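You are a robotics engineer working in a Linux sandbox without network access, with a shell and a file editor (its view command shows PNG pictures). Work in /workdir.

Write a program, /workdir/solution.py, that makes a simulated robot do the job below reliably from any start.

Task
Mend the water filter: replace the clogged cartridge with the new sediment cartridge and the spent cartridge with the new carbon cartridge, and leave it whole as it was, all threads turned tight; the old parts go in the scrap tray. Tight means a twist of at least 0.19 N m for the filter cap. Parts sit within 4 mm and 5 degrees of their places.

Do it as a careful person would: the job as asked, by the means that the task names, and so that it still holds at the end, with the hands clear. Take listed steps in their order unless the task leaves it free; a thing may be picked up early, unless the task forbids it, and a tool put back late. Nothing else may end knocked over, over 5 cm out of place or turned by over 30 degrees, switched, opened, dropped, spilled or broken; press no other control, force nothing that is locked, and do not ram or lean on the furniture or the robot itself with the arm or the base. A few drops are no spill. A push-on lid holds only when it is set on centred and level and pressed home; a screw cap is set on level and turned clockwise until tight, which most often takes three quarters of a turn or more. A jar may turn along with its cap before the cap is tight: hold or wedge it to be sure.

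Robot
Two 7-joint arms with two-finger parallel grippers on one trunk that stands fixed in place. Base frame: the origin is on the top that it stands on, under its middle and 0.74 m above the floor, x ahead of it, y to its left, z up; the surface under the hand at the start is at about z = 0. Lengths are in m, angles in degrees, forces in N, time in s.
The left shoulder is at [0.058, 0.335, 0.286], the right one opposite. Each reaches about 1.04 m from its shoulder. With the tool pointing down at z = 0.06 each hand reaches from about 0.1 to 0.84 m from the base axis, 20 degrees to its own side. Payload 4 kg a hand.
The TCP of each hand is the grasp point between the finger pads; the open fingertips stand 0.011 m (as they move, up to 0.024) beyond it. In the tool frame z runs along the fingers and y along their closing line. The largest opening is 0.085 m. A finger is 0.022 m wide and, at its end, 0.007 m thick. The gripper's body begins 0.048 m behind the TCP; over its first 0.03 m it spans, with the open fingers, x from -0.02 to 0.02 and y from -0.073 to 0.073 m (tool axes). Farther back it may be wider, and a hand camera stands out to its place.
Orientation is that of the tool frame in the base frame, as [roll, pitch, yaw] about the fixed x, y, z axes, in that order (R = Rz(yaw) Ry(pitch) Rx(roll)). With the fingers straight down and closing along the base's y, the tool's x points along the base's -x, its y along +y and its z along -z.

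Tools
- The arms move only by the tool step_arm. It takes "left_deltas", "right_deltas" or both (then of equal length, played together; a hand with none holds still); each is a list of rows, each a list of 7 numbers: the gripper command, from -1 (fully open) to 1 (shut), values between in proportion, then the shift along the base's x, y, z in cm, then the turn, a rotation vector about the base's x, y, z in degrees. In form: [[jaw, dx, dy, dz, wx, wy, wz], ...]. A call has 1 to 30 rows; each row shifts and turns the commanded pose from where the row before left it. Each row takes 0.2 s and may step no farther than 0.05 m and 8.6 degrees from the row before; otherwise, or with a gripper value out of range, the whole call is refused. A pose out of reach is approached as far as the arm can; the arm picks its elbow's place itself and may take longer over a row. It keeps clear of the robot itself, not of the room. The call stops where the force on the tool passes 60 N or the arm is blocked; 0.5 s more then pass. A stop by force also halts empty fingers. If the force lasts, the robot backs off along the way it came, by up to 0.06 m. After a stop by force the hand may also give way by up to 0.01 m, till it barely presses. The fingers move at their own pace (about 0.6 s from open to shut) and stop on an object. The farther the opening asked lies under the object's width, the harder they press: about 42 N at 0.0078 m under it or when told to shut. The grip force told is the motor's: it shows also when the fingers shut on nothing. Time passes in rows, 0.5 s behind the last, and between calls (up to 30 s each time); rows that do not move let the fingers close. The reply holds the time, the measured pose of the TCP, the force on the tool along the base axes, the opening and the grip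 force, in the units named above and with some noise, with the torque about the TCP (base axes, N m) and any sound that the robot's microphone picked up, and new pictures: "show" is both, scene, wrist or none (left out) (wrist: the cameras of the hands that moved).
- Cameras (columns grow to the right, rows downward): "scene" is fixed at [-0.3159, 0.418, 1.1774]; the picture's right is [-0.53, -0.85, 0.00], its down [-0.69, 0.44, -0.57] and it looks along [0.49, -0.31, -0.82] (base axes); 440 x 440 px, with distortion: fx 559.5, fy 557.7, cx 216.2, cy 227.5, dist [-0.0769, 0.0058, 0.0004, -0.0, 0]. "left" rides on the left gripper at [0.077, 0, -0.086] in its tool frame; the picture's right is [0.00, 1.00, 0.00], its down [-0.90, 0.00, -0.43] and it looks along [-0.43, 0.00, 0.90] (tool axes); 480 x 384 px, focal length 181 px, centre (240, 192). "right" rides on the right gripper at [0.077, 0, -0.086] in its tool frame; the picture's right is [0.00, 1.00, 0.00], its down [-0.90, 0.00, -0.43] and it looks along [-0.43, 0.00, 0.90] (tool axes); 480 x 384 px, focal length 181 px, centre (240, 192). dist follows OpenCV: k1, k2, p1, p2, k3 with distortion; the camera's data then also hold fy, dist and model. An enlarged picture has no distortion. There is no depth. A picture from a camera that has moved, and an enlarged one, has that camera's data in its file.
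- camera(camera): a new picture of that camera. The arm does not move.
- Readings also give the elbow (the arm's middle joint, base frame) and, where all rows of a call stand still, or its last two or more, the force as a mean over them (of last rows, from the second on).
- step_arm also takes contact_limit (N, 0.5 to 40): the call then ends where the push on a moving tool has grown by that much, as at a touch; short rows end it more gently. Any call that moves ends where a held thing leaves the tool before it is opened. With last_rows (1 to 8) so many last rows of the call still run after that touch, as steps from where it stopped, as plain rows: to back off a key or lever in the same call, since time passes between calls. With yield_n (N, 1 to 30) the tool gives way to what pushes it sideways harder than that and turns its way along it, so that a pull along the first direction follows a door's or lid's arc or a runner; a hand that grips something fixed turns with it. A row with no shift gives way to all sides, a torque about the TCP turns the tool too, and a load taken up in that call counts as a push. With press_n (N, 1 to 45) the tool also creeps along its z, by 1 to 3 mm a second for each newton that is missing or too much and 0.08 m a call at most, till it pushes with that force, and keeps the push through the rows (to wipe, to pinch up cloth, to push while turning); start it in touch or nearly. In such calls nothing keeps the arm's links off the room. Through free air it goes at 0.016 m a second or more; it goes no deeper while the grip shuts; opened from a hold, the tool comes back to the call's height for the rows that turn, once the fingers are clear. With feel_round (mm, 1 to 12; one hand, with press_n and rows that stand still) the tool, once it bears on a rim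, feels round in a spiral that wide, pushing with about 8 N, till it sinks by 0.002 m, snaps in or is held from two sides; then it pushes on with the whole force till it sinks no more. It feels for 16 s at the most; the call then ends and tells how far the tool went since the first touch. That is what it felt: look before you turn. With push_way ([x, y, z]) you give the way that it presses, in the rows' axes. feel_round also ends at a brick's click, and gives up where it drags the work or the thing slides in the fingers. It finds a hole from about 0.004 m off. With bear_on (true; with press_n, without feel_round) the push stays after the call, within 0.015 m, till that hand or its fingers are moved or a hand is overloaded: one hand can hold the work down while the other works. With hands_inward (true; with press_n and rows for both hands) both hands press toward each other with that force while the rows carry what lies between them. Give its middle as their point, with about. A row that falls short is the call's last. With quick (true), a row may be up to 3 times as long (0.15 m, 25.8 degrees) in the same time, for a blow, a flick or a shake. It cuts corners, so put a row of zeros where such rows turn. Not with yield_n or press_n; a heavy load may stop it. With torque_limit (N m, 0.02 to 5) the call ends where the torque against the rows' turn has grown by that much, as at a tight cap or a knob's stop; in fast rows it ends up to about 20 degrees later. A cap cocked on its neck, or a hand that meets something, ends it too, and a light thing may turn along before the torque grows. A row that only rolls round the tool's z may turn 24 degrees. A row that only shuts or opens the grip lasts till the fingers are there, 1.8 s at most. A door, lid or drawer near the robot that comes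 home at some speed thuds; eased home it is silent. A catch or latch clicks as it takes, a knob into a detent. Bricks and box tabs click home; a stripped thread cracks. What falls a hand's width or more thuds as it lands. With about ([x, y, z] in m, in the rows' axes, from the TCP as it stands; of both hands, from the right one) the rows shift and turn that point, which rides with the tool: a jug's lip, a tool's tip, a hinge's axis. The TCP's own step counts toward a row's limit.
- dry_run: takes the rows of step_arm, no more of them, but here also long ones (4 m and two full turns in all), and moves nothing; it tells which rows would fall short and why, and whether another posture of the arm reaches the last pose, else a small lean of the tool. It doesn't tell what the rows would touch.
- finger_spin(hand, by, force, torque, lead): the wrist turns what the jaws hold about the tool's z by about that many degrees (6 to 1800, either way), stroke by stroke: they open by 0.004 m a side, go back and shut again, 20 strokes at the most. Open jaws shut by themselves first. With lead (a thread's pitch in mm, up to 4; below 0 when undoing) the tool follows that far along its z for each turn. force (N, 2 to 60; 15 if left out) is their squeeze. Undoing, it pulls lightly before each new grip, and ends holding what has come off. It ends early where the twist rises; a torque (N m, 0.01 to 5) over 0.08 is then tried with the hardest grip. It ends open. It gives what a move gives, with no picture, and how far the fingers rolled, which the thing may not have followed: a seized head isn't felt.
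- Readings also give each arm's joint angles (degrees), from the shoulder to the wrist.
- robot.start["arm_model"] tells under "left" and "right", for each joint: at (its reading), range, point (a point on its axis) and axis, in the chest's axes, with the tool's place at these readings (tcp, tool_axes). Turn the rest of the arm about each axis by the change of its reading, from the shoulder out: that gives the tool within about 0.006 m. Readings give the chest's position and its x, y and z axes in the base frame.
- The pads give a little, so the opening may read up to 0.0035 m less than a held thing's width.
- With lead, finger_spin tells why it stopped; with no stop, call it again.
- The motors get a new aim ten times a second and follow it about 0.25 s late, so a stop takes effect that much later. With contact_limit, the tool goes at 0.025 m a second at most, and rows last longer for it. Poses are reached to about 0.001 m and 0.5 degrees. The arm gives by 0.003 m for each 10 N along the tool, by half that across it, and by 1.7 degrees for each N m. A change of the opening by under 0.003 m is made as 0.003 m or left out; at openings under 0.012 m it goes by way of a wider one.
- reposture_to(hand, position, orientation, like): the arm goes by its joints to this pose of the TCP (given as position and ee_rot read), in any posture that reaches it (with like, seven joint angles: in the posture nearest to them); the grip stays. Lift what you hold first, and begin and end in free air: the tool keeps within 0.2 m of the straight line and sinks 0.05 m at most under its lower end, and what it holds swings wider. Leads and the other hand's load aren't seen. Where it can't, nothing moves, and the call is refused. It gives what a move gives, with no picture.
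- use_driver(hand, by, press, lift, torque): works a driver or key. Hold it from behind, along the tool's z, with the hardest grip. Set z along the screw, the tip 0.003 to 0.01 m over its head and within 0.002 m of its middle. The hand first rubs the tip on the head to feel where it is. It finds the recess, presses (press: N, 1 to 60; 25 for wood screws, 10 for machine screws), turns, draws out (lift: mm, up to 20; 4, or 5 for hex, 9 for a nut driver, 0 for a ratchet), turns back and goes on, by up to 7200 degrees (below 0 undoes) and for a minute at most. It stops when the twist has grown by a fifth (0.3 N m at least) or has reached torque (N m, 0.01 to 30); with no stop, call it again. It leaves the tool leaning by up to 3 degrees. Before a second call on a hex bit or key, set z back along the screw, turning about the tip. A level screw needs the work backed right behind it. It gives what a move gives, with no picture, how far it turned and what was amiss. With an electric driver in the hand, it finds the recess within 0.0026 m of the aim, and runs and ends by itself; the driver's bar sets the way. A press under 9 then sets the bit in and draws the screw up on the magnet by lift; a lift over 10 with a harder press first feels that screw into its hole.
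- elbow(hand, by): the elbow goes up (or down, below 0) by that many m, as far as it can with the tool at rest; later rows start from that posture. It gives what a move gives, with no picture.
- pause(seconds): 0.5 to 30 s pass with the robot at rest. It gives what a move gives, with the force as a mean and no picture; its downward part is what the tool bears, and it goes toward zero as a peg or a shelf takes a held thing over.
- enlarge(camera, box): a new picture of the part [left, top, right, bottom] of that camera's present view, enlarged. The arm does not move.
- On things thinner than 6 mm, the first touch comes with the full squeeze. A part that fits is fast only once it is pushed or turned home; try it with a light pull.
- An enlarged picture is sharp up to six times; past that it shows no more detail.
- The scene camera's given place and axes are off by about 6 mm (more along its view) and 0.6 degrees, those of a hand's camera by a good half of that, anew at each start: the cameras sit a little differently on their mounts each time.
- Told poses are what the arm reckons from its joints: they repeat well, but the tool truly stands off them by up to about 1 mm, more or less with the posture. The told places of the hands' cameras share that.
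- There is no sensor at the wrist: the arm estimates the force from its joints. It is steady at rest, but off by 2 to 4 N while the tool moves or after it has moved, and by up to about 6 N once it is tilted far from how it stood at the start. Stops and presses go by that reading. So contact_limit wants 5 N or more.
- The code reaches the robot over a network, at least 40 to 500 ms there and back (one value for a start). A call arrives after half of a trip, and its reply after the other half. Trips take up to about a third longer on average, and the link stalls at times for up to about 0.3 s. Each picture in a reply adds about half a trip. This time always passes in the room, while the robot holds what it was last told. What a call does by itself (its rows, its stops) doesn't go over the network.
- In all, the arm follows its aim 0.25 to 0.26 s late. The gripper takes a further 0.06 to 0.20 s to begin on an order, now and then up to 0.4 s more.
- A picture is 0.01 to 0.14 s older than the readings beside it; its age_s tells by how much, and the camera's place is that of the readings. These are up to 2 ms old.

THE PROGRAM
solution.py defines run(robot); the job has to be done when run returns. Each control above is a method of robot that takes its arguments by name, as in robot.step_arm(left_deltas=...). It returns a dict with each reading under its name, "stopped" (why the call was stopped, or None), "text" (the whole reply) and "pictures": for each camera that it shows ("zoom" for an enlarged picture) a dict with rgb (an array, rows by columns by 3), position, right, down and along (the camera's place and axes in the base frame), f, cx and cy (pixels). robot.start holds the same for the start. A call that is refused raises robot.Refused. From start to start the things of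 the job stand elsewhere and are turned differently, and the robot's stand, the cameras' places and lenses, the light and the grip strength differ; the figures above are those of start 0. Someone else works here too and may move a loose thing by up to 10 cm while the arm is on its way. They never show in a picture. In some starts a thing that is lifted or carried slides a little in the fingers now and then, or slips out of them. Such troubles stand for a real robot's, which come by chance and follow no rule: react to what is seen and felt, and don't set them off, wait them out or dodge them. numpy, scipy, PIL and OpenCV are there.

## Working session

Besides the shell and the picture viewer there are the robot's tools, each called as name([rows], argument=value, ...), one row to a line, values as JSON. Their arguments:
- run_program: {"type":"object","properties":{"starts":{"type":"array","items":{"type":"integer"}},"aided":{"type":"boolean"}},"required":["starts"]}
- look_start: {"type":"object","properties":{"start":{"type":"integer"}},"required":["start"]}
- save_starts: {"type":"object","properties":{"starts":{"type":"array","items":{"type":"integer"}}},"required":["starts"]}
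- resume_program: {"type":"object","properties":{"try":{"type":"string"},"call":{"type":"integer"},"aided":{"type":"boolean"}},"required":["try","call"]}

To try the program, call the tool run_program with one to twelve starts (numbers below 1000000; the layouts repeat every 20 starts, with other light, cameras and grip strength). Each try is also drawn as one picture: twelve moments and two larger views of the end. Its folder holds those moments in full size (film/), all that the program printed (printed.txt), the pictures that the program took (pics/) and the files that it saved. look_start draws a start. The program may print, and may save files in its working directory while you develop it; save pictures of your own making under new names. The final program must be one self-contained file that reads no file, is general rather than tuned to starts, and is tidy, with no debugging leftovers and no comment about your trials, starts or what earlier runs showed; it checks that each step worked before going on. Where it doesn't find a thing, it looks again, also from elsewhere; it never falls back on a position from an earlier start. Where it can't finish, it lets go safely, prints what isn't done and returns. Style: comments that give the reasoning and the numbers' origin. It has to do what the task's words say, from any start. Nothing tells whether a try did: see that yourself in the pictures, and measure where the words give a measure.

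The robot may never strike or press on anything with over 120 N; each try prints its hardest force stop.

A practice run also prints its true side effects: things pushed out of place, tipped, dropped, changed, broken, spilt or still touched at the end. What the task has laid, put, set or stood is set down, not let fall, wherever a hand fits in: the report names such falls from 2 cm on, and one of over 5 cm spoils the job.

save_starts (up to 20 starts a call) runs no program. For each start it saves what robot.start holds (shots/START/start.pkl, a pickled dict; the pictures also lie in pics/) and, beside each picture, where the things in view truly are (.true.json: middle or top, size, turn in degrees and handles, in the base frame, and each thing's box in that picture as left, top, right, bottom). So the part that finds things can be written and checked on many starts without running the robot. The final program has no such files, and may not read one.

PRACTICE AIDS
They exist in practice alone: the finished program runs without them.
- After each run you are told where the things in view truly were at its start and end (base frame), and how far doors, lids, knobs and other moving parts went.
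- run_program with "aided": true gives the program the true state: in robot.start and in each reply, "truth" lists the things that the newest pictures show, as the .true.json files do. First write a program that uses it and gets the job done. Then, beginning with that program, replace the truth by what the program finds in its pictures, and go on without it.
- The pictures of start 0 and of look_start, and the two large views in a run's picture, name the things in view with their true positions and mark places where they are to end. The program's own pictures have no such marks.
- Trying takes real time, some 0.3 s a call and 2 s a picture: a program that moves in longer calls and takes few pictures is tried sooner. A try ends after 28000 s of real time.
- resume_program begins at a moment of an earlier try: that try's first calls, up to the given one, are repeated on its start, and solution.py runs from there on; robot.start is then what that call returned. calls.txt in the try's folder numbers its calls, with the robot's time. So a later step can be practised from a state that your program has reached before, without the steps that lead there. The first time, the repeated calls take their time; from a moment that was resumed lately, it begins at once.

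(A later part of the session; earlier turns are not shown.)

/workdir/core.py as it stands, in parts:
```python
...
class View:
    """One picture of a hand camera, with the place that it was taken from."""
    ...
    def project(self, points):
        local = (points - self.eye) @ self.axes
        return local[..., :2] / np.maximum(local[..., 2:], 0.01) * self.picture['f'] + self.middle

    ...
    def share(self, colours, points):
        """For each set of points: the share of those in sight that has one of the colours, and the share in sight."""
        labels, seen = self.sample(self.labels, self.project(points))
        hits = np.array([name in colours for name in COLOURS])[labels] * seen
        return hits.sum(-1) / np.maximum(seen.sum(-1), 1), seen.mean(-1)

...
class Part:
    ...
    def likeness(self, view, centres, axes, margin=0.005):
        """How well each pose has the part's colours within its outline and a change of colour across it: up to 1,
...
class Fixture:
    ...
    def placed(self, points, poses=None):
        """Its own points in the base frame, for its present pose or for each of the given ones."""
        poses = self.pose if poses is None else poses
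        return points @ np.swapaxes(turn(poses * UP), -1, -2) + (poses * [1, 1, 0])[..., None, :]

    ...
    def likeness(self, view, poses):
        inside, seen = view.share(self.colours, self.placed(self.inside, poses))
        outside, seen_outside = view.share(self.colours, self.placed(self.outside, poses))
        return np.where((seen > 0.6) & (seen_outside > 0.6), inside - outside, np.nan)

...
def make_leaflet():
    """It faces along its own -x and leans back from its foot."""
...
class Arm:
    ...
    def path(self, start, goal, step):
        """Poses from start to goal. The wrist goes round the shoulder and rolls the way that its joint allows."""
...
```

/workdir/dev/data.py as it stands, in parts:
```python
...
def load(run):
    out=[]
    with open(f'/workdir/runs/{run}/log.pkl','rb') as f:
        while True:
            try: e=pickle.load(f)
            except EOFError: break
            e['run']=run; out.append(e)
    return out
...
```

```bash
cd /workdir && cat dev/inject.py dev/inj_run.py dev/tr.sh dev/trace.py; ls runs | tail -30; cat runs/022_start13/printed.txt | head -40
```

```text
# ---- development only: makes held parts slip out
import random as _random
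def inject(robot, job, chance, most=99):
    """chance(part) = probability per second of holding"""
    step = robot.step_arm; state = dict(n=0)
    def step_arm(**kw):
        for arm in job.arms:
            rows = kw.get(arm.side + '_deltas')
            if rows and arm.held and state['n'] < most and 'press_n' not in kw:
                rows = [list(r) for r in rows]; z = arm.aim.position[2]
                for i in range(len(rows)):
                    if _random.random() < chance(arm.held) * 0.2:
                        rows += [[1, 0, 0, 0, 0, 0, 0]] * 0
                        for r in rows[i:]: r[0] = 1 - 2 * (2 * arm.held.radius + 0.005) / WIDE_OPEN
                        state['n'] += 1
                        print('INJECT', arm.held.name, np.round(arm.aim.position + np.sum([r[1:4] for r in rows[:i + 2]], 0) / 100, 2))
                        _log('INJECT', arm.held.name)
                        r = step(**{**kw, arm.side + '_deltas': rows})
                        if not r['stopped']: step(**{arm.side + '_deltas': [[rows[-1][0], 0, 0, 0, 0, 0, 0]] * 2})
                        r2 = step(**{arm.side + '_deltas': [[1, 0, 0, 0, 0, 0, 0]] * 2})
                        r2 = dict(r2); r2['stopped'] = r['stopped']
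                        return r2
        return step(**kw)
    robot.step_arm = step_arm
    return state

_run_plain = _run
def _run(rec):
    init = Job.__init__
    def init2(self, robot):
        init(self, robot)
        _random.seed(int(abs(sum(robot.start['left_position']) + robot.start['pictures']['left']['rgb'].mean()) * 1e5) + SEED)
        inject(robot, self, lambda part: 0.03, 3)
    Job.__init__ = init2
    _run_plain(rec)
#!/bin/bash
# tr.sh run from to [pattern-to-drop]
grep -v "${4:-zzzz}" /workdir/runs/$1/trace.txt | awk -v a=$2 -v b=$3 '$1>=a && $1<=b' | sed -E 's/ Tz [-0-9.]+//; s/stopped in row ([0-9]+).*force on the tool changed.*/TOUCH \1/; s/ +/ /g' | cut -c1-175

# ---- development only
import time as _time, traceback as _tb
np.set_printoptions(precision=4, suppress=True, linewidth=200)
_run = run
_T = open('trace.txt', 'w') if __name__ != 'offline' else None
def _log(*a):
    print(*a, file=_T); _T.flush()
def _mm(v): return np.round(np.asarray(v) * 1000, 1).tolist()
def _truth(rec, part):
    name = 'filter cap' if part.is_cap else part.name
    ts = [t for t in (rec.truth or []) if t['name'] == name and 'centre' in t]
    if not ts or part.centre is None: return ''
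    t = min(ts, key=lambda t: np.linalg.norm(np.array(t['centre']) - part.centre))
    return 'err %s tilt %s' % (_mm(part.centre - t['centre']), t.get('tilt'))
def run(robot):
    rec = Rec(robot); rec.truth = robot.start.get('truth')
    def now(): return '%6.1f #%d' % (rec.last['time_s'], rec.n)
    put = rec.put
    def put2(r, name):
        put(r, name)
        if r.get('truth') and name == 'camera': rec.truth = r['truth']
        if name not in ('camera', 'enlarge'):
            ex = {k: r[k] for k in ('heard', 'fingers rolled') if k in r}
            s = rec.side
            _log(now(), '    ', name, s[0], r[s + '_position'], r[s + '_ee_rot'], 'F', r[s + '_wrist_force'], 'Tz', r[s + '_ft_torque'][2], 'op', r[s + '_opening'], np.round(r[s + '_joint angles']).astype(int).tolist(), (r['stopped'] or '')[:150], ex or '')
            if 'heard' in r: print(now(), 'heard', r['heard'])
    rec.put = put2
    def wrap(cls, name, show=None):
        f = getattr(cls, name)
        if isinstance(cls.__dict__[name], staticmethod): f = (lambda h: lambda self, *a, **k: h(*a, **k))(f)
        def g(self, *a, **k):
            desc = ' '.join(getattr(x, 'name', None) or getattr(x, 'side', None) or '' for x in a)
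            if cls is Job: _log(now(), name, desc); rec.tag = name + ' ' + desc
            r = f(self, *a, **k)
            if show: _log(now(), '  ->', name, desc, show(self, r, *a))
            return r
        setattr(cls, name, g)
    for n in 'unwind look_round examine hover reach_for pick carry release set_down seat unscrew screw_down back_off tell_apart'.split(): wrap(Job, n)
    wrap(Job, 'calibrate', lambda s, r, arm: arm.mount * [1000, 1000, 1000, 1, 1, 1])
    wrap(Job, 'sight', lambda s, r, arm, p: '%s z %.1f %s' % (_mm(p.centre), r * 1000, _truth(rec, p)))
    wrap(Bench, 'examine', lambda s, r, p, *a: 'LOST' if p.lost else '%s %s %s' % (_mm(p.centre), p.axis, _truth(rec, p)))
    wrap(Job, 'check_grip', lambda s, r, arm, z: '%s %s %s' % (_mm(arm.grip[0]), arm.grip[1], _truth(rec, arm.held)))
    wrap(Job, 'sight_mouth', lambda s, r, arm, n, z: _mm(s.bench.housing(n)))
    wrap(Job, 'lower', lambda s, r, *a: _mm(r))
    wrap(View, 'fit', lambda s, r, *a: 'q %.2f %s %s' % (r[0], _mm(r[1]), r[2]))
    upd = Bench.update
    def update(self, view, held=()):
        things = self.fixtures + self.parts
        def state(t): return (t.lost, None if getattr(t, 'pose', getattr(t, 'centre', None)) is None else tuple(getattr(t, 'pose', getattr(t, 'centre', None))))
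        before = [state(t) for t in things]; t0 = _time.process_time(); upd(self, view, held)
        for t, b in zip(things, before):
            if state(t) != b and getattr(t, 'housing', None) is None:
                _log(now(), '  TRACK', t.name, np.array(b[1]) if b[1] else None, '->', np.array(state(t)[1]), (t.axis, _truth(rec, t)) if isinstance(t, Part) else '', 'cpu %.1f' % (_time.process_time() - t0))
    Bench.update = update
    for n in ('follow', 'command'):
        def mk(f):
            def g(self, *a, **k):
                rec.side = self.side
                return f(self, *a, **k)
            return g
        setattr(Arm, n, mk(getattr(Arm, n)))
    att = Job.attempt
    def attempt(self, name, step, *a):
        _log(now(), '=====', name)
        def step2():
            try: step()
            except Trouble as t: _log(now(), '!!!!! TROUBLE', t); print(now(), end=' '); raise
        return att(self, name, step2, *a)
    Job.attempt = attempt
    try: _run(rec)
    except Exception: print(_tb.format_exc()[-1500:])
    print('end', now())
018_start7
019_start0
019_start10
019_start11
019_start2
019_start4
019_start6
019_start7
019_start9
020_start9
021_start0
021_start12
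021_start13
021_start14
021_start15
021_start16
021_start17
021_start18
021_start19
021_start9
022_start1
022_start10
022_start11
022_start13
022_start14
022_start18
022_start3
022_start5
022_start6
022_start8
INJECT second cap [0.5  0.22 0.02]
 241.6 #107 Trying to take off the second cap: the second cap did not come to rest.
INJECT first cap [0.35 0.06 0.17]
 492.8 #252 Trying to screw on the first cap: the first cap did not come to rest.
Trying to screw on the first cap: there is no free place for the first cap.
Trying to screw on the first cap: there is no free place for the first cap.
Trying to screw on the first cap: there is no free place for the first cap.
Trying to screw on the first cap: there is no free place for the first cap.
Trying to screw on the first cap: there is no free place for the first cap.
Trying to screw on the first cap: there is no free place for the first cap.
Trying to screw on the first cap: there is no free place for the first cap.
Trying to screw on the first cap: there is no free place for the first cap.
Trying to screw on the first cap: there is no free place for the first cap.
INJECT first cap [0.35 0.43 0.24]
 639.5 #335 Trying to put down what is held: the first cap slipped out of the fingers.
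Not done: screw on the first cap, screw on the second cap, check the scrap tray, take the hands away.
end  648.5 #341
```

```bash
cd /workdir && dev/tr.sh 022_start13 232 250 "fit "; echo ......; dev/tr.sh 022_start13 478 530 "fit "; sed -n 283,300p src/d_job.py
```

```text
 232.2 #103 step_arm l [0.4992, 0.2205, 0.2401] [-179.8, -0.2, -14.7] F [1.7, -2.2, 0.3] op 0.0578 [52, 31, 60, 92, -28, 73, 27] 
 234.7 #104 step_arm l [0.5, 0.2204, 0.0593] [-179.8, -0.2, -14.6] F [-0.9, -1.6, 1.2] op 0.0578 [45, 46, 48, 105, -44, 50, 40] 
 238.2 #105 step_arm l [0.5, 0.2198, 0.0219] [-179.8, -0.2, -14.6] F [-0.6, -1.5, 2.4] op 0.0637 [42, 49, 44, 106, -48, 45, 43] 
 239.4 #106 step_arm l [0.5, 0.2199, 0.0222] [-179.8, -0.2, -14.6] F [-0.7, -1.3, 2.3] op 0.0637 [42, 49, 44, 106, -48, 45, 43] 
 241.6 #107 step_arm l [0.4999, 0.2197, 0.0216] [-179.8, -0.2, -14.6] F [-0.5, -2.1, 2.3] op 0.0578 [42, 49, 44, 106, -48, 45, 43] 
 241.6 #107 !!!!! TROUBLE the second cap did not come to rest
 241.6 #107 back_off 
 241.6 #107 set_down left 
 241.6 #107 carry left 
 244.4 #108 step_arm l [0.4993, 0.2206, 0.241] [-179.8, -0.2, -14.7] F [0.5, -1.7, -0.4] op 0.0578 [52, 31, 60, 92, -28, 73, 27] 
 246.0 #109 step_arm l [0.4649, 0.2173, 0.2403] [180.0, -0.1, 5.5] F [1.3, 0.1, 0.9] op 0.0578 [60, 30, 68, 98, -29, 72, 9] 
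 246.0 #110 check_grip left 
 246.0 #111 -> check_grip left [-0.6, -0.0, -1.4] [ 0.0017 0. -1. ] err [-0.7, -0.5, -0.3] tilt 0
 246.0 #111 lower left 
......
 478.2 #244 step_arm l [0.33, 0.0806, 0.2392] [-179.7, 0.2, -43.0] F [1.2, -3.3, 1.1] op 0.0578 [11, 17, -40, 104, 12, 63, -13] 
 478.2 #245 check_grip left 
 478.2 #246 -> check_grip left [-0.7, -0.0, 6.2] [-0.0017 -0. -1. ] err [-0.5, 0.1, 0.0] tilt 0
 478.2 #246 sight_mouth left 
 478.2 #247 -> sight_mouth left [353.7, 57.1, 0.0]
 478.2 #247 lower left 
 483.4 #248 step_arm l [0.3541, 0.056, 0.2392] [-179.8, 0.2, -43.1] F [0.1, -0.2, 1.7] op 0.0578 [15, 21, -39, 99, 15, 65, -14] 
 484.6 #249 step_arm l [0.3535, 0.0561, 0.2117] [-179.8, 0.2, -43.0] F [1.6, -1.4, 2.0] op 0.0578 [16, 23, -38, 102, 16, 61, -16] 
 489.5 #250 step_arm l [0.3538, 0.0566, 0.1521] [-179.8, 0.2, -43.0] F [0.7, -2.2, 2.3] op 0.0627 [17, 28, -36, 107, 21, 51, -21] 
 490.8 #251 step_arm l [0.354, 0.0564, 0.1523] [-179.8, 0.2, -43.0] F [0.6, -2.3, 2.1] op 0.0627 [17, 28, -36, 107, 21, 51, -21] 
 492.8 #252 step_arm l [0.3543, 0.0567, 0.1526] [-179.7, 0.1, -42.9] F [1.0, -0.6, 2.6] op 0.0578 [17, 28, -36, 107, 21, 51, -21] 
 492.8 #252 !!!!! TROUBLE the first cap did not come to rest
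 492.8 #252 back_off 
 492.8 #252 set_down left 
 492.8 #252 carry left 
 495.3 #253 step_arm l [0.3548, 0.0572, 0.2394] [-179.8, 0.4, -43.0] F [1.9, -2.8, -23.4] op 0.0571 [14, 22, -39, 98, 15, 66, -15] 
 498.5 #254 step_arm l [0.1848, 0.09, 0.2389] [-180.0, 0.2, -62.7] F [0.2, -1.5, -24.2] op 0.0571 [14, 2, -49, 119, 2, 60, -1] 
 498.5 #255 carry left 
 502.3 #256 step_arm l [0.3271, 0.2495, 0.239] [179.5, 0.3, -17.5] F [0.1, -2.3, -24.2] op 0.0571 [-9, 2, -25, 118, 0, 60, 1] 
 502.3 #257 carry left 
 506.0 #258 step_arm l [0.1743, 0.0827, 0.2389] [-179.8, 0.2, -42.7] F [-0.8, -1.1, -23.0] op 0.0571 [18, 2, -48, 119, 2, 60, -24] 
 506.0 #259 carry left 
 509.6 #260 step_arm l [0.3261, 0.2374, 0.2386] [179.9, 0.3, 2.5] F [1.3, -1.3, -21.8] op 0.0571 [-5, 2, -24, 118, 1, 60, -22] 
 510.9 #261 step_arm l [0.3254, 0.2386, 0.2402] [-180.0, 0.2, 2.5] F [0.3, -1.5, -23.3] op 0.0571 [-5, 2, -24, 118, 1, 60, -22] 
 510.9 #262 back_off 
 510.9 #262 set_down left 
 510.9 #262 carry left 
 514.6 #263 step_arm l [0.3464, 0.3763, 0.2401] [-179.8, -0.1, 8.1] F [-1.1, -2.5, -22.0] op 0.0571 [-19, 3, -10, 117, 1, 60, 0] 
 514.6 #264 carry left 
 517.7 #265 step_arm l [0.3323, 0.2619, 0.2405] [-179.7, 0.1, -37.2] F [1.1, -0.5, -24.2] op 0.0571 [-7, 2, -22, 118, 1, 60, 22] 
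 517.7 #266 carry left 
 521.1 #267 step_arm l [0.3657, 0.394, 0.2397] [-179.9, 0.2, 10.7] F [-0.1, -2.2, -22.1] op 0.0571 [-26, 6, -16, 114, 2, 61, -1] 
 521.1 #268 carry left 
 524.2 #269 step_arm l [0.3286, 0.2279, 0.2402] [-179.7, 0.1, 22.5] F [0.2, -1.1, -22.6] op 0.0571 [-6, 3, -28, 117, 2, 60, -45] 
 524.2 #270 back_off 
 524.2 #270 set_down left 
 524.2 #270 carry left 
 527.4 #271 step_arm l [0.3254, 0.3579, 0.24] [-180.0, 0.1, 4.9] F [-1.3, -1.7, -23.8] op 0.0568 [-20, 0, -14, 120, 0, 60, 2] 
 527.4 #272 carry left 
        # It may have been moved meanwhile. Between wide open fingers it shows well enough to measure it again.
        if part.upright and opening == WIDE_OPEN:
            self.sight(arm, part)
            grasp = grasp_pose(part, grasp.axes)
            if apart(grasp.position, arm.aim.position) > 0.008:
                raise Trouble(f'the {part.name} is not where it was')
            arm.move(grasp)
        return arm

    @staticmethod
    def squeeze(arm, part):
        arm.open_to(0)
        if not arm.grips(part):
            part.doubt()
            raise Trouble(f'the fingers missed the {part.name}')

    def pick(self, part, destinations):
        self.find(part)
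```

```bash
cd /workdir && cat runs/022_start10/printed.txt | uniq -c | head -20; cat runs/022_start11/printed.txt | uniq -c | head -20; cat runs/022_start8/printed.txt | uniq -c | head -20;  ls runs/022_start10
```

```text
      1 INJECT carbon cartridge [0.47 0.17 0.32]
      1  374.7 #220 heard thud
      1  377.1 #222 Trying to put in the carbon cartridge: the carbon cartridge slipped out of the fingers.
      1 INJECT first cap [0.32 0.12 0.19]
      1  516.2 #311 heard thud
      1  518.8 #313 Trying to screw on the first cap: the first cap slipped out of the fingers.
      1  734.5 #417 Trying to screw on the second cap: no hand can get at the second cap.
      1  737.2 #419 Trying to screw on the second cap: no hand can get at the second cap.
      1  738.0 #420 Trying to screw on the second cap: no hand can get at the second cap.
      1  738.9 #421 Trying to screw on the second cap: no hand can get at the second cap.
      1  739.7 #422 Trying to screw on the second cap: no hand can get at the second cap.
      1  740.5 #423 Trying to screw on the second cap: no hand can get at the second cap.
      1  741.4 #424 Trying to screw on the second cap: no hand can get at the second cap.
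      1  742.2 #425 Trying to screw on the second cap: no hand can get at the second cap.
      1  743.1 #426 Trying to screw on the second cap: no hand can get at the second cap.
      1  743.9 #427 Trying to screw on the second cap: no hand can get at the second cap.
      1 Not done: screw on the second cap, check the scrap tray, take the hands away.
      1 end  754.2 #430
      1 INJECT first cap [0.35 0.06 0.17]
      1 INJECT second cap [ 0.2  -0.06  0.06]
      1 INJECT sediment cartridge [0.35 0.06 0.32]
      1  403.2 #210 heard thud
      1  404.8 #211 Trying to put in the sediment cartridge: the sediment cartridge slipped out of the fingers.
      1  419.0 #223 Trying to put in the sediment cartridge: no hand can get at the sediment cartridge.
      1  422.0 #224 Trying to put in the sediment cartridge: no hand can get at the sediment cartridge.
      1  423.0 #225 Trying to put in the sediment cartridge: no hand can get at the sediment cartridge.
      1  424.1 #226 Trying to put in the sediment cartridge: no hand can get at the sediment cartridge.
      1  425.1 #227 Trying to put in the sediment cartridge: no hand can get at the sediment cartridge.
      1  426.1 #228 Trying to put in the sediment cartridge: no hand can get at the sediment cartridge.
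      1  427.1 #229 Trying to put in the sediment cartridge: no hand can get at the sediment cartridge.
      1  428.2 #230 Trying to put in the sediment cartridge: no hand can get at the sediment cartridge.
      1  429.2 #231 Trying to put in the sediment cartridge: no hand can get at the sediment cartridge.
      1 Not done: put in the sediment cartridge, put in the carbon cartridge, screw on the first cap, screw on the second cap, check the scrap tray, take the hands away.
      1 end  436.5 #234
      1 INJECT first cap [0.4  0.22 0.02]
      1 INJECT second cap [ 0.2  -0.06  0.04]
      1  209.2 #109 Trying to take off the second cap: the second cap did not come to rest.
      1 INJECT second cap [ 0.35 -0.06  0.18]
      1  524.6 #311 Trying to screw on the second cap: the second cap did not come to rest.
      1 The filter is mended.
      1 end  681.8 #388
calls.txt
film
film.png
log.pkl
pics
printed.txt
solution.py
trace.txt
```

```bash
cd /workdir && grep -n "second cap" runs/022_start10/trace.txt | cut -c1-190 | head -40; dev/tr.sh 022_start10 715 740 "zzz" | head -40
```

```text
115: 157.9 #81 ===== take off the second cap
116: 157.9 #81 unscrew second cap
117: 157.9 #81 reach_for second cap 
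118: 157.9 #81 hover second cap 
123: 173.7 #85 sight right second cap
125: 173.7 #87   -> sight right second cap [354.6, -158.2, 146.0] z 145.9 err [-0.4, -0.2, 0.0] tilt 0
129: 179.4 #90 sight right second cap
131: 179.4 #92   -> sight right second cap [354.4, -158.3, 146.0] z 145.7 err [-0.6, -0.3, 0.0] tilt 0
165: 241.9 #118 examine second cap
174: 242.9 #121   -> examine second cap   [540.4, -340.5, 23.0] [0. 0. 1.] err [-0.6, -0.5, 0.0] tilt 0
657: 734.5 #417 ===== screw on the second cap
658: 734.5 #417 seat second cap 
659: 734.5 #417 pick second cap 
660: 734.5 #417 reach_for second cap 
661: 734.5 #417 hover second cap 
662: 734.5 #417 !!!!! TROUBLE no hand can get at the second cap
666: 737.2 #419 seat second cap 
667: 737.2 #419 pick second cap 
668: 737.2 #419 reach_for second cap 
669: 737.2 #419 hover second cap 
670: 737.2 #419 !!!!! TROUBLE no hand can get at the second cap
673: 738.0 #420 seat second cap 
674: 738.0 #420 pick second cap 
675: 738.0 #420 reach_for second cap 
676: 738.0 #420 hover second cap 
677: 738.0 #420 !!!!! TROUBLE no hand can get at the second cap
680: 738.9 #421 seat second cap 
681: 738.9 #421 pick second cap 
682: 738.9 #421 reach_for second cap 
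683: 738.9 #421 hover second cap 
684: 738.9 #421 !!!!! TROUBLE no hand can get at the second cap
687: 739.7 #422 seat second cap 
688: 739.7 #422 pick second cap 
689: 739.7 #422 reach_for second cap 
690: 739.7 #422 hover second cap 
691: 739.7 #422 !!!!! TROUBLE no hand can get at the second cap
694: 740.5 #423 seat second cap 
695: 740.5 #423 pick second cap 
696: 740.5 #423 reach_for second cap 
697: 740.5 #423 hover second cap 
 716.8 #412 step_arm l [0.3538, -0.0435, 0.1527] [-180.0, 0.0, -45.0] F [-2.4, 4.1, 5.0] op 0.0572 [87, 42, 60, 96, -39, 66, 28] 
 732.1 #413 finger_spin l [0.3539, -0.0443, 0.1522] [179.9, 0.0, -92.5] F [-1.1, -1.0, 1.2] op 0.072 [76, 35, 38, 95, -24, 59, 62] the twist at the wrist rose to the torque as
 733.1 #414 step_arm l [0.3539, -0.0443, 0.1522] [179.9, 0.0, -92.5] F [-1.1, -1.0, 1.2] op 0.0848 [76, 35, 38, 95, -24, 59, 62] 
 734.5 #415 step_arm l [0.3539, -0.0438, 0.2122] [179.9, 0.0, -92.5] F [1.6, 0.5, 0.0] op 0.0848 [77, 31, 40, 90, -21, 67, 60] 
 734.5 #415 sight left first cap
 734.5 #417 -> fit q 0.91 [354.4, -44.5, 145.7] [0. 0. 1.]
 734.5 #417 -> sight left first cap [354.4, -44.5, 146.0] z 145.7 err [-0.6, -0.5, 0.0] tilt 0
 734.5 #417 ===== screw on the second cap
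 734.5 #417 seat second cap 
 734.5 #417 pick second cap 
 734.5 #417 reach_for second cap 
 734.5 #417 hover second cap 
 734.5 #417 !!!!! TROUBLE no hand can get at the second cap
 734.5 #417 back_off 
 736.4 #418 step_arm l [0.3544, -0.0443, 0.2406] [179.9, -0.1, -92.5] F [0.2, -0.6, 0.1] op 0.0848 [77, 29, 40, 87, -20, 72, 58] 
 737.2 #419 step_arm l [0.3543, -0.0441, 0.2401] [179.9, 0.0, -92.5] F [0.3, -0.6, 0.2] op 0.0848 [77, 29, 40, 87, -20, 72, 58] 
 737.2 #419 seat second cap 
 737.2 #419 pick second cap 
 737.2 #419 reach_for second cap 
 737.2 #419 hover second cap 
 737.2 #419 !!!!! TROUBLE no hand can get at the second cap
 737.2 #419 back_off 
 738.0 #420 step_arm l [0.3543, -0.0442, 0.2402] [179.9, 0.0, -92.5] F [0.3, -0.7, 0.2] op 0.0848 [77, 29, 40, 87, -20, 72, 58] 
 738.0 #420 seat second cap 
 738.0 #420 pick second cap 
 738.0 #420 reach_for second cap 
 738.0 #420 hover second cap 
 738.0 #420 !!!!! TROUBLE no hand can get at the second cap
 738.0 #420 back_off 
 738.9 #421 step_arm l [0.3543, -0.0442, 0.2402] [179.9, 0.0, -92.5] F [0.3, -0.6, 0.1] op 0.0848 [77, 29, 40, 87, -20, 72, 58] 
 738.9 #421 seat second cap 
 738.9 #421 pick second cap 
 738.9 #421 reach_for second cap 
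 738.9 #421 hover second cap 
 738.9 #421 !!!!! TROUBLE no hand can get at the second cap
 738.9 #421 back_off 
 739.7 #422 step_arm l [0.3543, -0.0442, 0.2402] [179.9, 0.0, -92.5] F [0.3, -0.6, 0.1] op 0.0848 [77, 29, 40, 87, -20, 72, 58] 
 739.7 #422 seat second cap 
 739.7 #422 pick second cap 
 739.7 #422 reach_for second cap 
```

View /workdir/runs/022_start10/film.png

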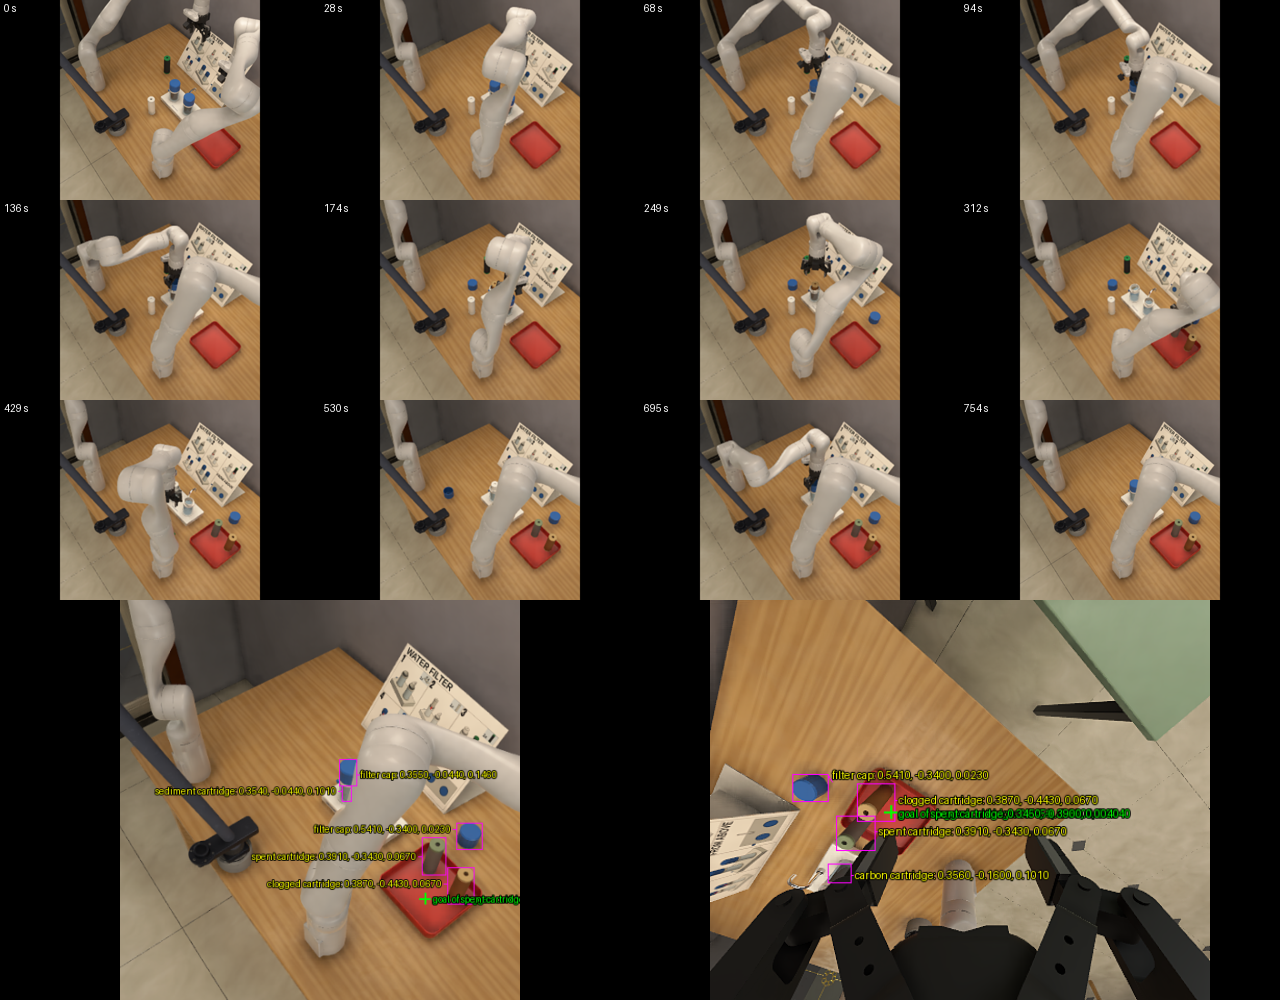

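```bash
cd /workdir && grep -n "TRACK" runs/022_start10/trace.txt | cut -c1-200 | head -40; dev/tr.sh 022_start10 215 245 "fit " | head -50; cat dev/rec.py; ls dev
```

```text
2:   0.0 #0   TRACK leaflet None -> [ 0.6462 -0.0363 -1.6   ]  cpu 0.2
3:   0.0 #0   TRACK filter None -> [ 0.3565 -0.101   0.    ]  cpu 0.2
4:   0.0 #0   TRACK tray None -> [ 0.346  -0.3902  0.    ]  cpu 0.2
5:   0.0 #0   TRACK carbon cartridge None -> [0.468  0.1569 0.0625] (array([0., 0., 1.]), 'err [2.0, -10.1, -0.5] tilt 0') cpu 0.2
11:  15.4 #5   TRACK sediment cartridge None -> [ 0.206  -0.0301  0.0625] (array([0., 0., 1.]), 'err [-4.0, -4.1, -0.5] tilt 0') cpu 0.1
12:  15.4 #5   TRACK carbon cartridge [0.468  0.1569 0.0625] -> [0.466  0.165  0.0625] (array([0., 0., 1.]), 'err [0.0, -2.0, -0.5] tilt 0') cpu 0.1
167: 242.9 #120   TRACK leaflet [ 0.6462 -0.0363 -1.6   ] -> [ 0.6464 -0.0211 -1.5   ]  cpu 0.2
168: 242.9 #120   TRACK tray [ 0.346  -0.3902  0.    ] -> [ 0.3417 -0.3983  0.5714]  cpu 0.2
226: 284.7 #155   TRACK tray [ 0.3417 -0.3983  0.5714] -> [ 0.345 -0.389 -0.6  ]  cpu 0.2
344: 381.8 #226   TRACK carbon cartridge [0.4656 0.1655 0.2596] -> [0.446  0.0603 0.0195] (array([-0.3584,  0.9336,  0.    ]), 'err [0.0, 1.3, -0.5] tilt 90') cpu 0.2
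347: 384.0 #228   TRACK leaflet [ 0.6464 -0.0211 -1.5   ] -> [ 0.6453 -0.0306 -3.35  ]  cpu 0.1
494: 522.7 #317   TRACK first cap [0.3203 0.1194 0.2336] -> [0.168  0.1509 0.023 ] (array([0., 0., 1.]), 'err [-4.0, -1.1, 0.0] tilt 180') cpu 0.2
550: 585.8 #347   TRACK leaflet [ 0.6453 -0.0306 -3.35  ] -> [  0.606   -0.1376 -18.8   ]  cpu 0.1
577: 617.9 #365   TRACK first cap [0.5607 0.2202 0.023 ] -> [0.558  0.2092 0.023 ] (array([0., 0., 1.]), 'err [-3.0, -0.8, 0.0] tilt 0') cpu 0.1
 215.3 #105 step_arm r [0.3541, -0.1602, 0.1592] [179.9, -0.1, -110.1] F [-2.1, 2.1, 3.5] op 0.0572 [86, 52, 98, 120, -53, 78, -77] 
 219.1 #106 step_arm r [0.3552, -0.1596, 0.1616] [179.9, -0.1, 171.7] F [0.9, -0.6, 0.7] op 0.0572 [-21, 58, -96, 117, 58, 81, 77] 
 220.8 #107 step_arm r [0.3543, -0.1586, 0.1647] [-179.9, -0.2, 171.6] F [0.9, -0.8, -0.2] op 0.0572 [-21, 58, -97, 116, 58, 81, 77] 
 222.6 #108 step_arm r [0.3545, -0.1588, 0.2107] [180.0, -0.2, 171.6] F [-0.1, 1.5, -2.1] op 0.0572 [-23, 54, -101, 112, 52, 86, 81] 
 222.6 #108 set_down right 
 222.6 #108 carry right 
 223.8 #109 step_arm r [0.3542, -0.1585, 0.2403] [180.0, -0.2, 171.6] F [0.0, 0.6, 0.7] op 0.0572 [-23, 52, -104, 108, 50, 89, 82] 
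 228.9 #110 step_arm r [0.5038, -0.3401, 0.2401] [-179.9, 0.0, -0.5] F [0.8, -0.8, -0.1] op 0.0572 [-38, 34, -59, 91, 30, 73, -26] 
 228.9 #111 check_grip right 
 228.9 #112 -> check_grip right [-0.9, 0.0, 5.7] [-0.0277 0. -0.9996] err [-0.1, -0.3, -0.6] tilt 2
 228.9 #112 lower right 
 231.9 #113 step_arm r [0.5408, -0.3403, 0.2397] [-179.9, 1.5, -0.4] F [-0.6, 0.4, 0.5] op 0.0572 [-32, 39, -56, 82, 31, 78, -25] 
 234.1 #114 step_arm r [0.5403, -0.3404, 0.058] [-179.9, 1.5, -0.4] F [-0.4, -0.6, 2.5] op 0.0572 [-29, 52, -47, 95, 44, 55, -36] 
 237.3 #115 step_arm r [0.541, -0.3403, 0.0286] [-179.9, 1.5, -0.4] F [1.3, 1.0, 1.9] op 0.0572 [-27, 54, -44, 96, 46, 51, -37] TOUCH 13
 237.3 #115 -> lower right -0.0
 237.3 #115 release right 
 238.5 #116 step_arm r [0.5412, -0.3405, 0.0286] [-179.9, 1.5, -0.4] F [1.3, 0.9, 1.7] op 0.0724 [-28, 54, -44, 96, 46, 51, -37] 
 240.9 #117 step_arm r [0.5407, -0.3406, 0.2405] [-179.9, 1.5, -0.4] F [0.6, -0.5, -0.5] op 0.0724 [-33, 38, -56, 82, 31, 78, -25] 
 241.9 #118 step_arm r [0.5406, -0.3407, 0.2393] [-179.9, 1.5, -0.4] F [0.5, -0.3, 0.2] op 0.0851 [-32, 39, -56, 82, 31, 78, -25] 
 241.9 #118 examine second cap
 242.9 #119 step_arm r [0.5391, -0.3408, 0.24] [-180.0, 0.0, -0.4] F [0.6, -0.4, -0.1] op 0.0851 [-34, 37, -56, 84, 32, 76, -26] 
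 242.9 #120 TRACK leaflet [ 0.6462 -0.0363 -1.6 ] -> [ 0.6464 -0.0211 -1.5 ] cpu 0.2
 242.9 #120 TRACK tray [ 0.346 -0.3902 0. ] -> [ 0.3417 -0.3983 0.5714] cpu 0.2
 242.9 #121 -> examine second cap [540.4, -340.5, 23.0] [0. 0. 1.] err [-0.6, -0.5, 0.0] tilt 0
 242.9 #121 ===== tell the old cartridges apart
 242.9 #121 tell_apart 
 242.9 #121 hover clogged cartridge 
import pickle as _pk, cv2 as _cv
class Rec:
    """development only: logs every picture with truth and readings"""
    def __init__(s,robot):
        s.r=robot; s.start=robot.start; s.Refused=robot.Refused; s.tag='start'; s.n=0; s.last=robot.start
        s.f=open('log.pkl','wb'); s.put(robot.start,'start')
    def put(s,r,name):
        if 'left_position' in r: s.last=r
        for k,p in r.get('pictures',{}).items():
            q=dict(p); q['rgb']=None; 
            q['png']=_cv.imencode('.webp',p['rgb'][...,::-1],[_cv.IMWRITE_WEBP_QUALITY,101])[1]
            _pk.dump(dict(n=s.n,tag=s.tag,cam=k if k!='zoom' else s.cam,zoom=k=='zoom',pic=q,truth=r.get('truth'),read={a:b for a,b in s.last.items() if a not in('pictures','text','truth','arm_model')}),s.f)
        s.f.flush()
    def __getattr__(s,name):
        def f(**kw):
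            s.cam=kw.get('camera'); r=getattr(s.r,name)(**kw); s.n+=1; s.put(r,name); return r
        return f
build_inj.sh
core_021.py
data.py
e1.py
e2.py
e3.py
e4.py
e5.py
e6.py
inj_run.py
inject.py
lib0.py
lib1.py
m1.py
m2.py
m3.py
m4.py
mont.py
mounts.pkl
mounts2.pkl
o1.py
o2.py
o3.py
o4.py
o5.py
o6.py
o7.py
o8.py
o9.py
p1.py
p2.py
qs.py
rec.py
src_v1
sub.py
survey.py
t1.py
t2.py
t3.py
tr.sh
trace.py
tv1.py
tv2.py
tv3.py
tv4.py
tv5.py
tv6.py
tv7.py
v0.py
```

```bash
cd /workdir && cat dev/data.py; cat dev/mont.py; dev/tr.sh 022_start10 578 590 "fit " | head -20; for r in runs/0{16,17,18,19,20,21,22}_*; do awk -v r=$r '/TRACK (leaflet|tray|filter) \[/ {s=$0; gsub(/[\[\]]/," ",s); n=split(s,a," "); dx=a[5]-a[9]; dy=a[6]-a[10]; d=sqrt(dx*dx+dy*dy); if (d>0.02) printf "%s %s %s d=%.3f %s %s %s -> %s %s %s\n", r,a[2],a[4],d,a[5],a[6],a[7],a[9],a[10],a[11]}' $r/trace.txt; done | head -40
```

```text
import pickle,cv2,numpy as np,glob
def load(run):
    out=[]
    with open(f'/workdir/runs/{run}/log.pkl','rb') as f:
        while True:
            try: e=pickle.load(f)
            except EOFError: break
            e['run']=run; out.append(e)
    return out
def pic(e):
    p=dict(e['pic']); p['rgb']=cv2.imdecode(p.pop('png'),1)[...,::-1].copy(); return p
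def bgr(e): return cv2.imdecode(e['pic']['png'],1)
def things(e,name): return [t for t in e['truth'] or [] if t['name']==name and 'centre' in t]
import sys,cv2,numpy as np,glob
def mont(fs,cols=3,w=480,out='/tmp/a.png',label=True):
    ims=[]
    for f in fs:
        im=cv2.imread(f) if isinstance(f,str) else f.copy()
        h=int(w*0.8); s=min(w/im.shape[1],h/im.shape[0]); im=cv2.resize(im,None,fx=s,fy=s,interpolation=cv2.INTER_AREA if s<1 else cv2.INTER_CUBIC)
        c=np.zeros((h,w,3),np.uint8); c[:im.shape[0],:im.shape[1]]=im[:h,:w]
        if label and isinstance(f,str): cv2.putText(c,'/'.join(x for x in f.split('/') if x not in('runs','pics'))[-34:],(2,12),0,0.42,(0,255,255),1)
        ims.append(c)
    while len(ims)%cols: ims.append(ims[0]*0)
    cv2.imwrite(out,np.vstack([np.hstack(ims[i:i+cols]) for i in range(0,len(ims),cols)]))
if __name__=='__main__':
    mont(sys.argv[3:],int(sys.argv[1]),int(sys.argv[2]))
 584.6 #345 step_arm l [0.5777, 0.3651, 0.2397] [-179.8, 40.1, 83.0] F [-1.0, 0.4, 1.9] op 0.0851 [-33, 46, -20, 65, -22, 88, -62] 
 585.8 #346 step_arm l [0.5778, 0.3652, 0.1898] [-179.9, 40.0, 82.9] F [0.4, 0.7, 1.5] op 0.0851 [-33, 49, -19, 69, -22, 82, -59] 
 585.8 #346 sight left first cap
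 585.8 #347 TRACK leaflet [ 0.6453 -0.0306 -3.35 ] -> [ 0.606 -0.1376 -18.8 ] cpu 0.1
 585.8 #348 -> sight left first cap [577.4, 359.9, 29.0] z 28.5 err [0.4, -1.1, 0.0] tilt 90
 587.5 #349 step_arm l [0.5778, 0.3651, 0.1899] [-179.9, 40.0, 82.9] F [0.3, 0.7, 1.5] op 0.0851 [-33, 49, -19, 69, -22, 82, -59] 
 589.1 #350 step_arm l [0.5775, 0.365, 0.0887] [-179.9, 40.0, 82.9] F [-0.7, -0.7, 1.5] op 0.0851 [-33, 57, -19, 73, -20, 72, -54] 
runs/016_start1 #9 filter d=0.020 0.35 -0.042 0.6667 -> 0.355 -0.0615 -0.3333
runs/016_start6 #0 filter d=0.022 0.306 -0.063 -1.5 -> 0.3036 -0.0415 -1.
runs/016_start6 #0 tray d=0.026 0.294 -0.36 0. -> 0.2869 -0.3351 -0.1373
runs/016_start6 #5 leaflet d=0.023 0.5725 -0.048 -5. -> 0.5929 -0.0577 -5.1429
runs/016_start6 #11 leaflet d=0.024 0.5929 -0.0577 -5.1429 -> 0.5807 -0.0369 -5.2812
runs/016_start8 #0 leaflet d=0.058 0.6135 0.0659 -10.1739 -> 0.632 0.121 -9.
runs/019_start10 #118 leaflet d=0.021 0.6462 -0.0363 -1.6 -> 0.6445 -0.0155 0.
runs/019_start6 #0 filter d=0.022 0.306 -0.063 -1.5 -> 0.3036 -0.0415 -1.
runs/019_start6 #0 tray d=0.026 0.294 -0.36 0. -> 0.2869 -0.3351 -0.1373
runs/019_start6 #9 filter d=0.022 0.3036 -0.0415 -1. -> 0.315 -0.06 -2.
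runs/021_start18 #0 leaflet d=0.047 0.487 0.04 0.6667 -> 0.4771 -0.0057 1.0476
runs/022_start1 #4 filter d=0.021 0.3649 -0.0551 0.5 -> 0.349 -0.042 0.6667
runs/022_start1 #8 filter d=0.020 0.349 -0.042 0.6667 -> 0.354 -0.0615 -1.
runs/022_start10 #347 leaflet d=0.114 0.6453 -0.0306 -3.35 -> 0.606 -0.1376 -18.8
runs/022_start14 #301 leaflet d=0.024 0.5845 -0.1547 -8.3958 -> 0.58 -0.178 -11.3333
runs/022_start18 #0 leaflet d=0.047 0.487 0.04 0.6667 -> 0.4771 -0.0057 1.0476
runs/022_start18 #80 leaflet d=0.025 0.4771 -0.0057 1.0476 -> 0.4815 0.0189 -0.75
runs/022_start18 #301 leaflet d=0.021 0.4815 0.0189 -0.75 -> 0.4808 -0.0017 -0.4444
runs/022_start6 #0 filter d=0.022 0.306 -0.063 -1.5 -> 0.3036 -0.0415 -1.
runs/022_start6 #0 tray d=0.026 0.294 -0.36 0. -> 0.2869 -0.3351 -0.1373
runs/022_start8 #0 leaflet d=0.058 0.6135 0.0659 -10.1739 -> 0.632 0.121 -9.awk: fatal: cannot open file `runs/017_start7/trace.txt' for reading: No such file or directory
awk: fatal: cannot open file `runs/018_start7/trace.txt' for reading: No such file or directory
awk: fatal: cannot open file `runs/020_start9/trace.txt' for reading: No such file or directory
```

```bash
cd /workdir && cat > dev/q1.py <<'E'
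import sys; sys.path[:0]=['/workdir','/workdir/dev']
from core import *; import data
es=[e for e in data.load('022_start10') if e['n']==347]
e=es[0]; v=View(data.pic(e),np.zeros(6),0.085); im=data.bgr(e); im=cv2.resize(im,None,fx=2,fy=2)
L=make_leaflet()
for pose,c in (([0.6453,-0.0306,-3.35],(0,255,0)),([0.606,-0.1376,-18.8],(0,0,255))):
    pose=np.array(pose)
    print(L.likeness(v,pose), v.share(L.colours,L.placed(L.inside,pose)), v.share(L.colours,L.placed(L.outside,pose)))
    for p in v.project(L.placed(L.inside,pose)): cv2.circle(im,tuple((2*p).astype(int)),2,c,-1)
    for p in v.project(L.placed(L.outside,pose)): cv2.circle(im,tuple((2*p).astype(int)),3,c,1)
cv2.imwrite('/tmp/a.png',im)
E
python dev/q1.py
```

```text
0.3714285714285715 (np.float64(0.8), np.float64(0.9459459459459459)) (np.float64(0.42857142857142855), np.float64(0.9459459459459459))
0.6 (np.float64(0.8857142857142857), np.float64(0.9459459459459459)) (np.float64(0.2857142857142857), np.float64(0.9459459459459459))
```

View /tmp/a.png

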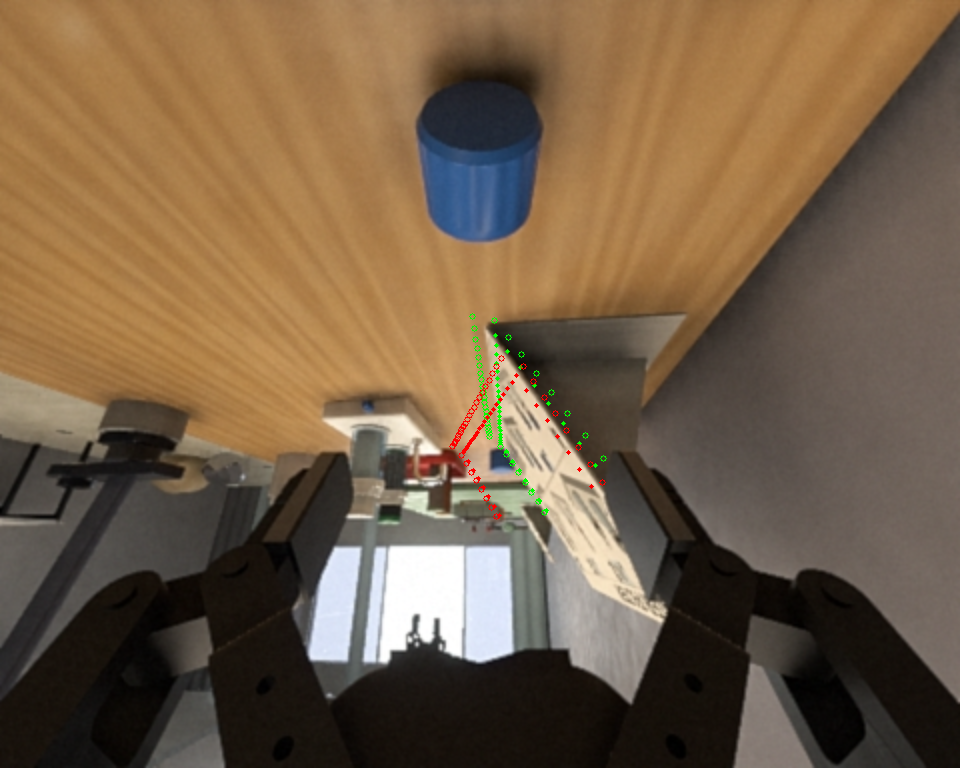

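```bash
cd /workdir && dev/tr.sh 022_start11 400 423 "fit " | head -50; grep -n "TRACK\|-> examine" runs/022_start11/trace.txt | cut -c1-170 | head -30
```

```text
 402.0 #209 step_arm l [0.355, 0.0578, 0.3193] [179.9, -0.9, -42.8] F [0.1, 0.5, 0.8] op 0.0445 [12, 16, -41, 89, 11, 78, -11] 
 403.2 #210 step_arm l [0.3549, 0.0581, 0.3196] [179.9, -1.0, -42.8] F [0.1, 0.6, 0.8] op 0.0445 [11, 16, -41, 89, 11, 78, -11] {'heard': 'thud'}
 404.8 #211 step_arm l [0.3549, 0.058, 0.3194] [179.9, -1.0, -42.8] F [0.2, 0.5, 0.8] op 0.0 [11, 16, -41, 89, 11, 78, -11] 
 404.8 #211 !!!!! TROUBLE the sediment cartridge slipped out of the fingers
 404.8 #211 back_off 
 406.2 #212 step_arm l [0.3549, 0.0581, 0.3194] [179.9, -1.0, -42.8] F [0.1, 0.5, 0.9] op 0.0148 [11, 16, -41, 89, 11, 78, -11] 
 407.8 #213 step_arm l [0.3548, 0.058, 0.3193] [179.9, -1.0, -42.8] F [0.0, 0.5, 0.9] op 0.085 [11, 16, -41, 89, 11, 77, -11] 
 407.8 #213 hover sediment cartridge
 409.4 #214 step_arm l [0.3537, 0.058, 0.2395] [-179.7, 0.2, -23.2] F [0.6, 0.2, 0.9] op 0.085 [17, 20, -35, 99, 13, 65, -32] 
 410.6 #215 step_arm l [0.355, 0.0575, 0.2209] [-179.7, 0.2, -23.3] F [1.3, 0.2, 0.8] op 0.085 [17, 22, -34, 101, 14, 62, -33] 
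 410.6 #215 sight left sediment cartridge
 410.6 #217 look_round 
 413.5 #218 step_arm l [0.3543, 0.0582, 0.2402] [-179.8, 0.1, -23.3] F [0.3, -0.1, 0.7] op 0.085 [17, 20, -35, 99, 13, 65, -32] 
 415.8 #219 step_arm l [0.3552, 0.0582, 0.3803] [-179.8, 0.2, -70.1] F [-0.5, -0.3, 0.3] op 0.085 [9, 17, -48, 78, 13, 90, 15] 
 415.8 #220 TRACK sediment cartridge [0.3551 0.0576 0.2589] -> [ 0.156 -0.0483 0.0195] (array([0.3584, 0.9336, 0. ]), 'err [-2.0, -1.3, 0.5] tilt 90') cpu 0.3
 415.8 #220 examine sediment cartridge
 419.0 #221 step_arm l [0.1552, -0.0478, 0.2395] [-179.7, 0.1, -75.9] F [0.6, 0.4, 0.9] op 0.085 [40, 22, -49, 101, 18, 66, -19] 
 419.0 #223 -> examine sediment cartridge [157.8, -47.4, 19.5] [0.3367 0.9416 0. ] err [-0.2, -0.4, 0.5] tilt 90
 419.0 #223 seat sediment cartridge 
 419.0 #223 pick sediment cartridge 
 419.0 #223 reach_for sediment cartridge 
 419.0 #223 hover sediment cartridge 
 419.0 #223 !!!!! TROUBLE no hand can get at the sediment cartridge
 419.0 #223 back_off 
 422.0 #224 step_arm l [0.1557, -0.0479, 0.2398] [-179.7, 0.1, -75.9] F [0.5, 0.4, 1.0] op 0.085 [40, 22, -49, 101, 18, 66, -19] 
 422.0 #224 seat sediment cartridge 
 422.0 #224 pick sediment cartridge 
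 422.0 #224 reach_for sediment cartridge 
 422.0 #224 hover sediment cartridge 
 422.0 #224 !!!!! TROUBLE no hand can get at the sediment cartridge
 422.0 #224 back_off 
 423.0 #225 step_arm l [0.1557, -0.0479, 0.2398] [-179.7, 0.1, -75.9] F [0.5, 0.4, 0.9] op 0.085 [40, 22, -49, 101, 18, 66, -19] 
 423.0 #225 seat sediment cartridge 
 423.0 #225 pick sediment cartridge 
 423.0 #225 reach_for sediment cartridge 
 423.0 #225 hover sediment cartridge 
 423.0 #225 !!!!! TROUBLE no hand can get at the sediment cartridge
 423.0 #225 back_off 
2:   0.0 #0   TRACK leaflet None -> [ 0.6545  0.0635 -1.5714]  cpu 0.3
3:   0.0 #0   TRACK filter None -> [ 0.3555 -0.0015  2.    ]  cpu 0.3
4:   0.0 #0   TRACK sediment cartridge None -> [0.422  0.2253 0.0625] (array([0., 0., 1.]), 'err [-2.0, 0.3, -0.5] tilt 0') cpu 0.3
5:   0.0 #0   TRACK carbon cartridge None -> [0.248  0.2353 0.0625] (array([0., 0., 1.]), 'err [-6.0, 1.3, -0.5] tilt 0') cpu 0.3
6:   0.0 #0   TRACK tray None -> [ 0.3454 -0.286  -1.2   ]  cpu 0.2
7:   0.0 #0   TRACK carbon cartridge [0.248  0.2353 0.0625] -> [0.258  0.2334 0.0625] (array([0., 0., 1.]), 'err [4.0, -0.6, -0.5] tilt 0') cpu 0.2
38:  61.2 #30   TRACK carbon cartridge [0.258  0.2334 0.0625] -> [0.25   0.2393 0.0625] (array([0., 0., 1.]), 'err [-4.0, 5.3, -0.5] tilt 0') cpu 0.1
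49:  71.0 #36   -> examine sediment cartridge   [423.2, 225.4, 62.5] [0. 0. 1.] err [-0.8, 0.4, -0.5] tilt 0
56:  75.4 #39   -> examine carbon cartridge   [253.4, 234.4, 62.5] [0. 0. 1.] err [-0.6, 0.4, -0.5] tilt 0
115: 163.8 #79   -> examine first cap   [199.9, 59.8, 23.0] [0. 0. 1.] err [-0.1, 0.8, 0.0] tilt 0
186: 265.1 #126   -> examine second cap   [200.3, -60.2, 23.0] [0. 0. 1.] err [-0.7, -0.2, 0.0] tilt 0
246: 332.2 #166   -> examine clogged cartridge   [389.9, -330.9, 66.5] [0. 0. 1.] err [-0.1, 0.1, -0.5] tilt 0
286: 369.1 #190   -> examine spent cartridge   [391.1, -241.4, 66.5] [0. 0. 1.] err [0.1, -0.4, -0.5] tilt 0
334: 415.8 #220   TRACK sediment cartridge [0.3551 0.0576 0.2589] -> [ 0.156  -0.0483  0.0195] (array([0.3584, 0.9336, 0.    ]), 'err [-2.0, -1.3, 0.5] tilt 90') cpu 0.3
340: 419.0 #223   -> examine sediment cartridge   [157.8, -47.4, 19.5] [0.3367 0.9416 0.    ] err [-0.2, -0.4, 0.5] tilt 90
```

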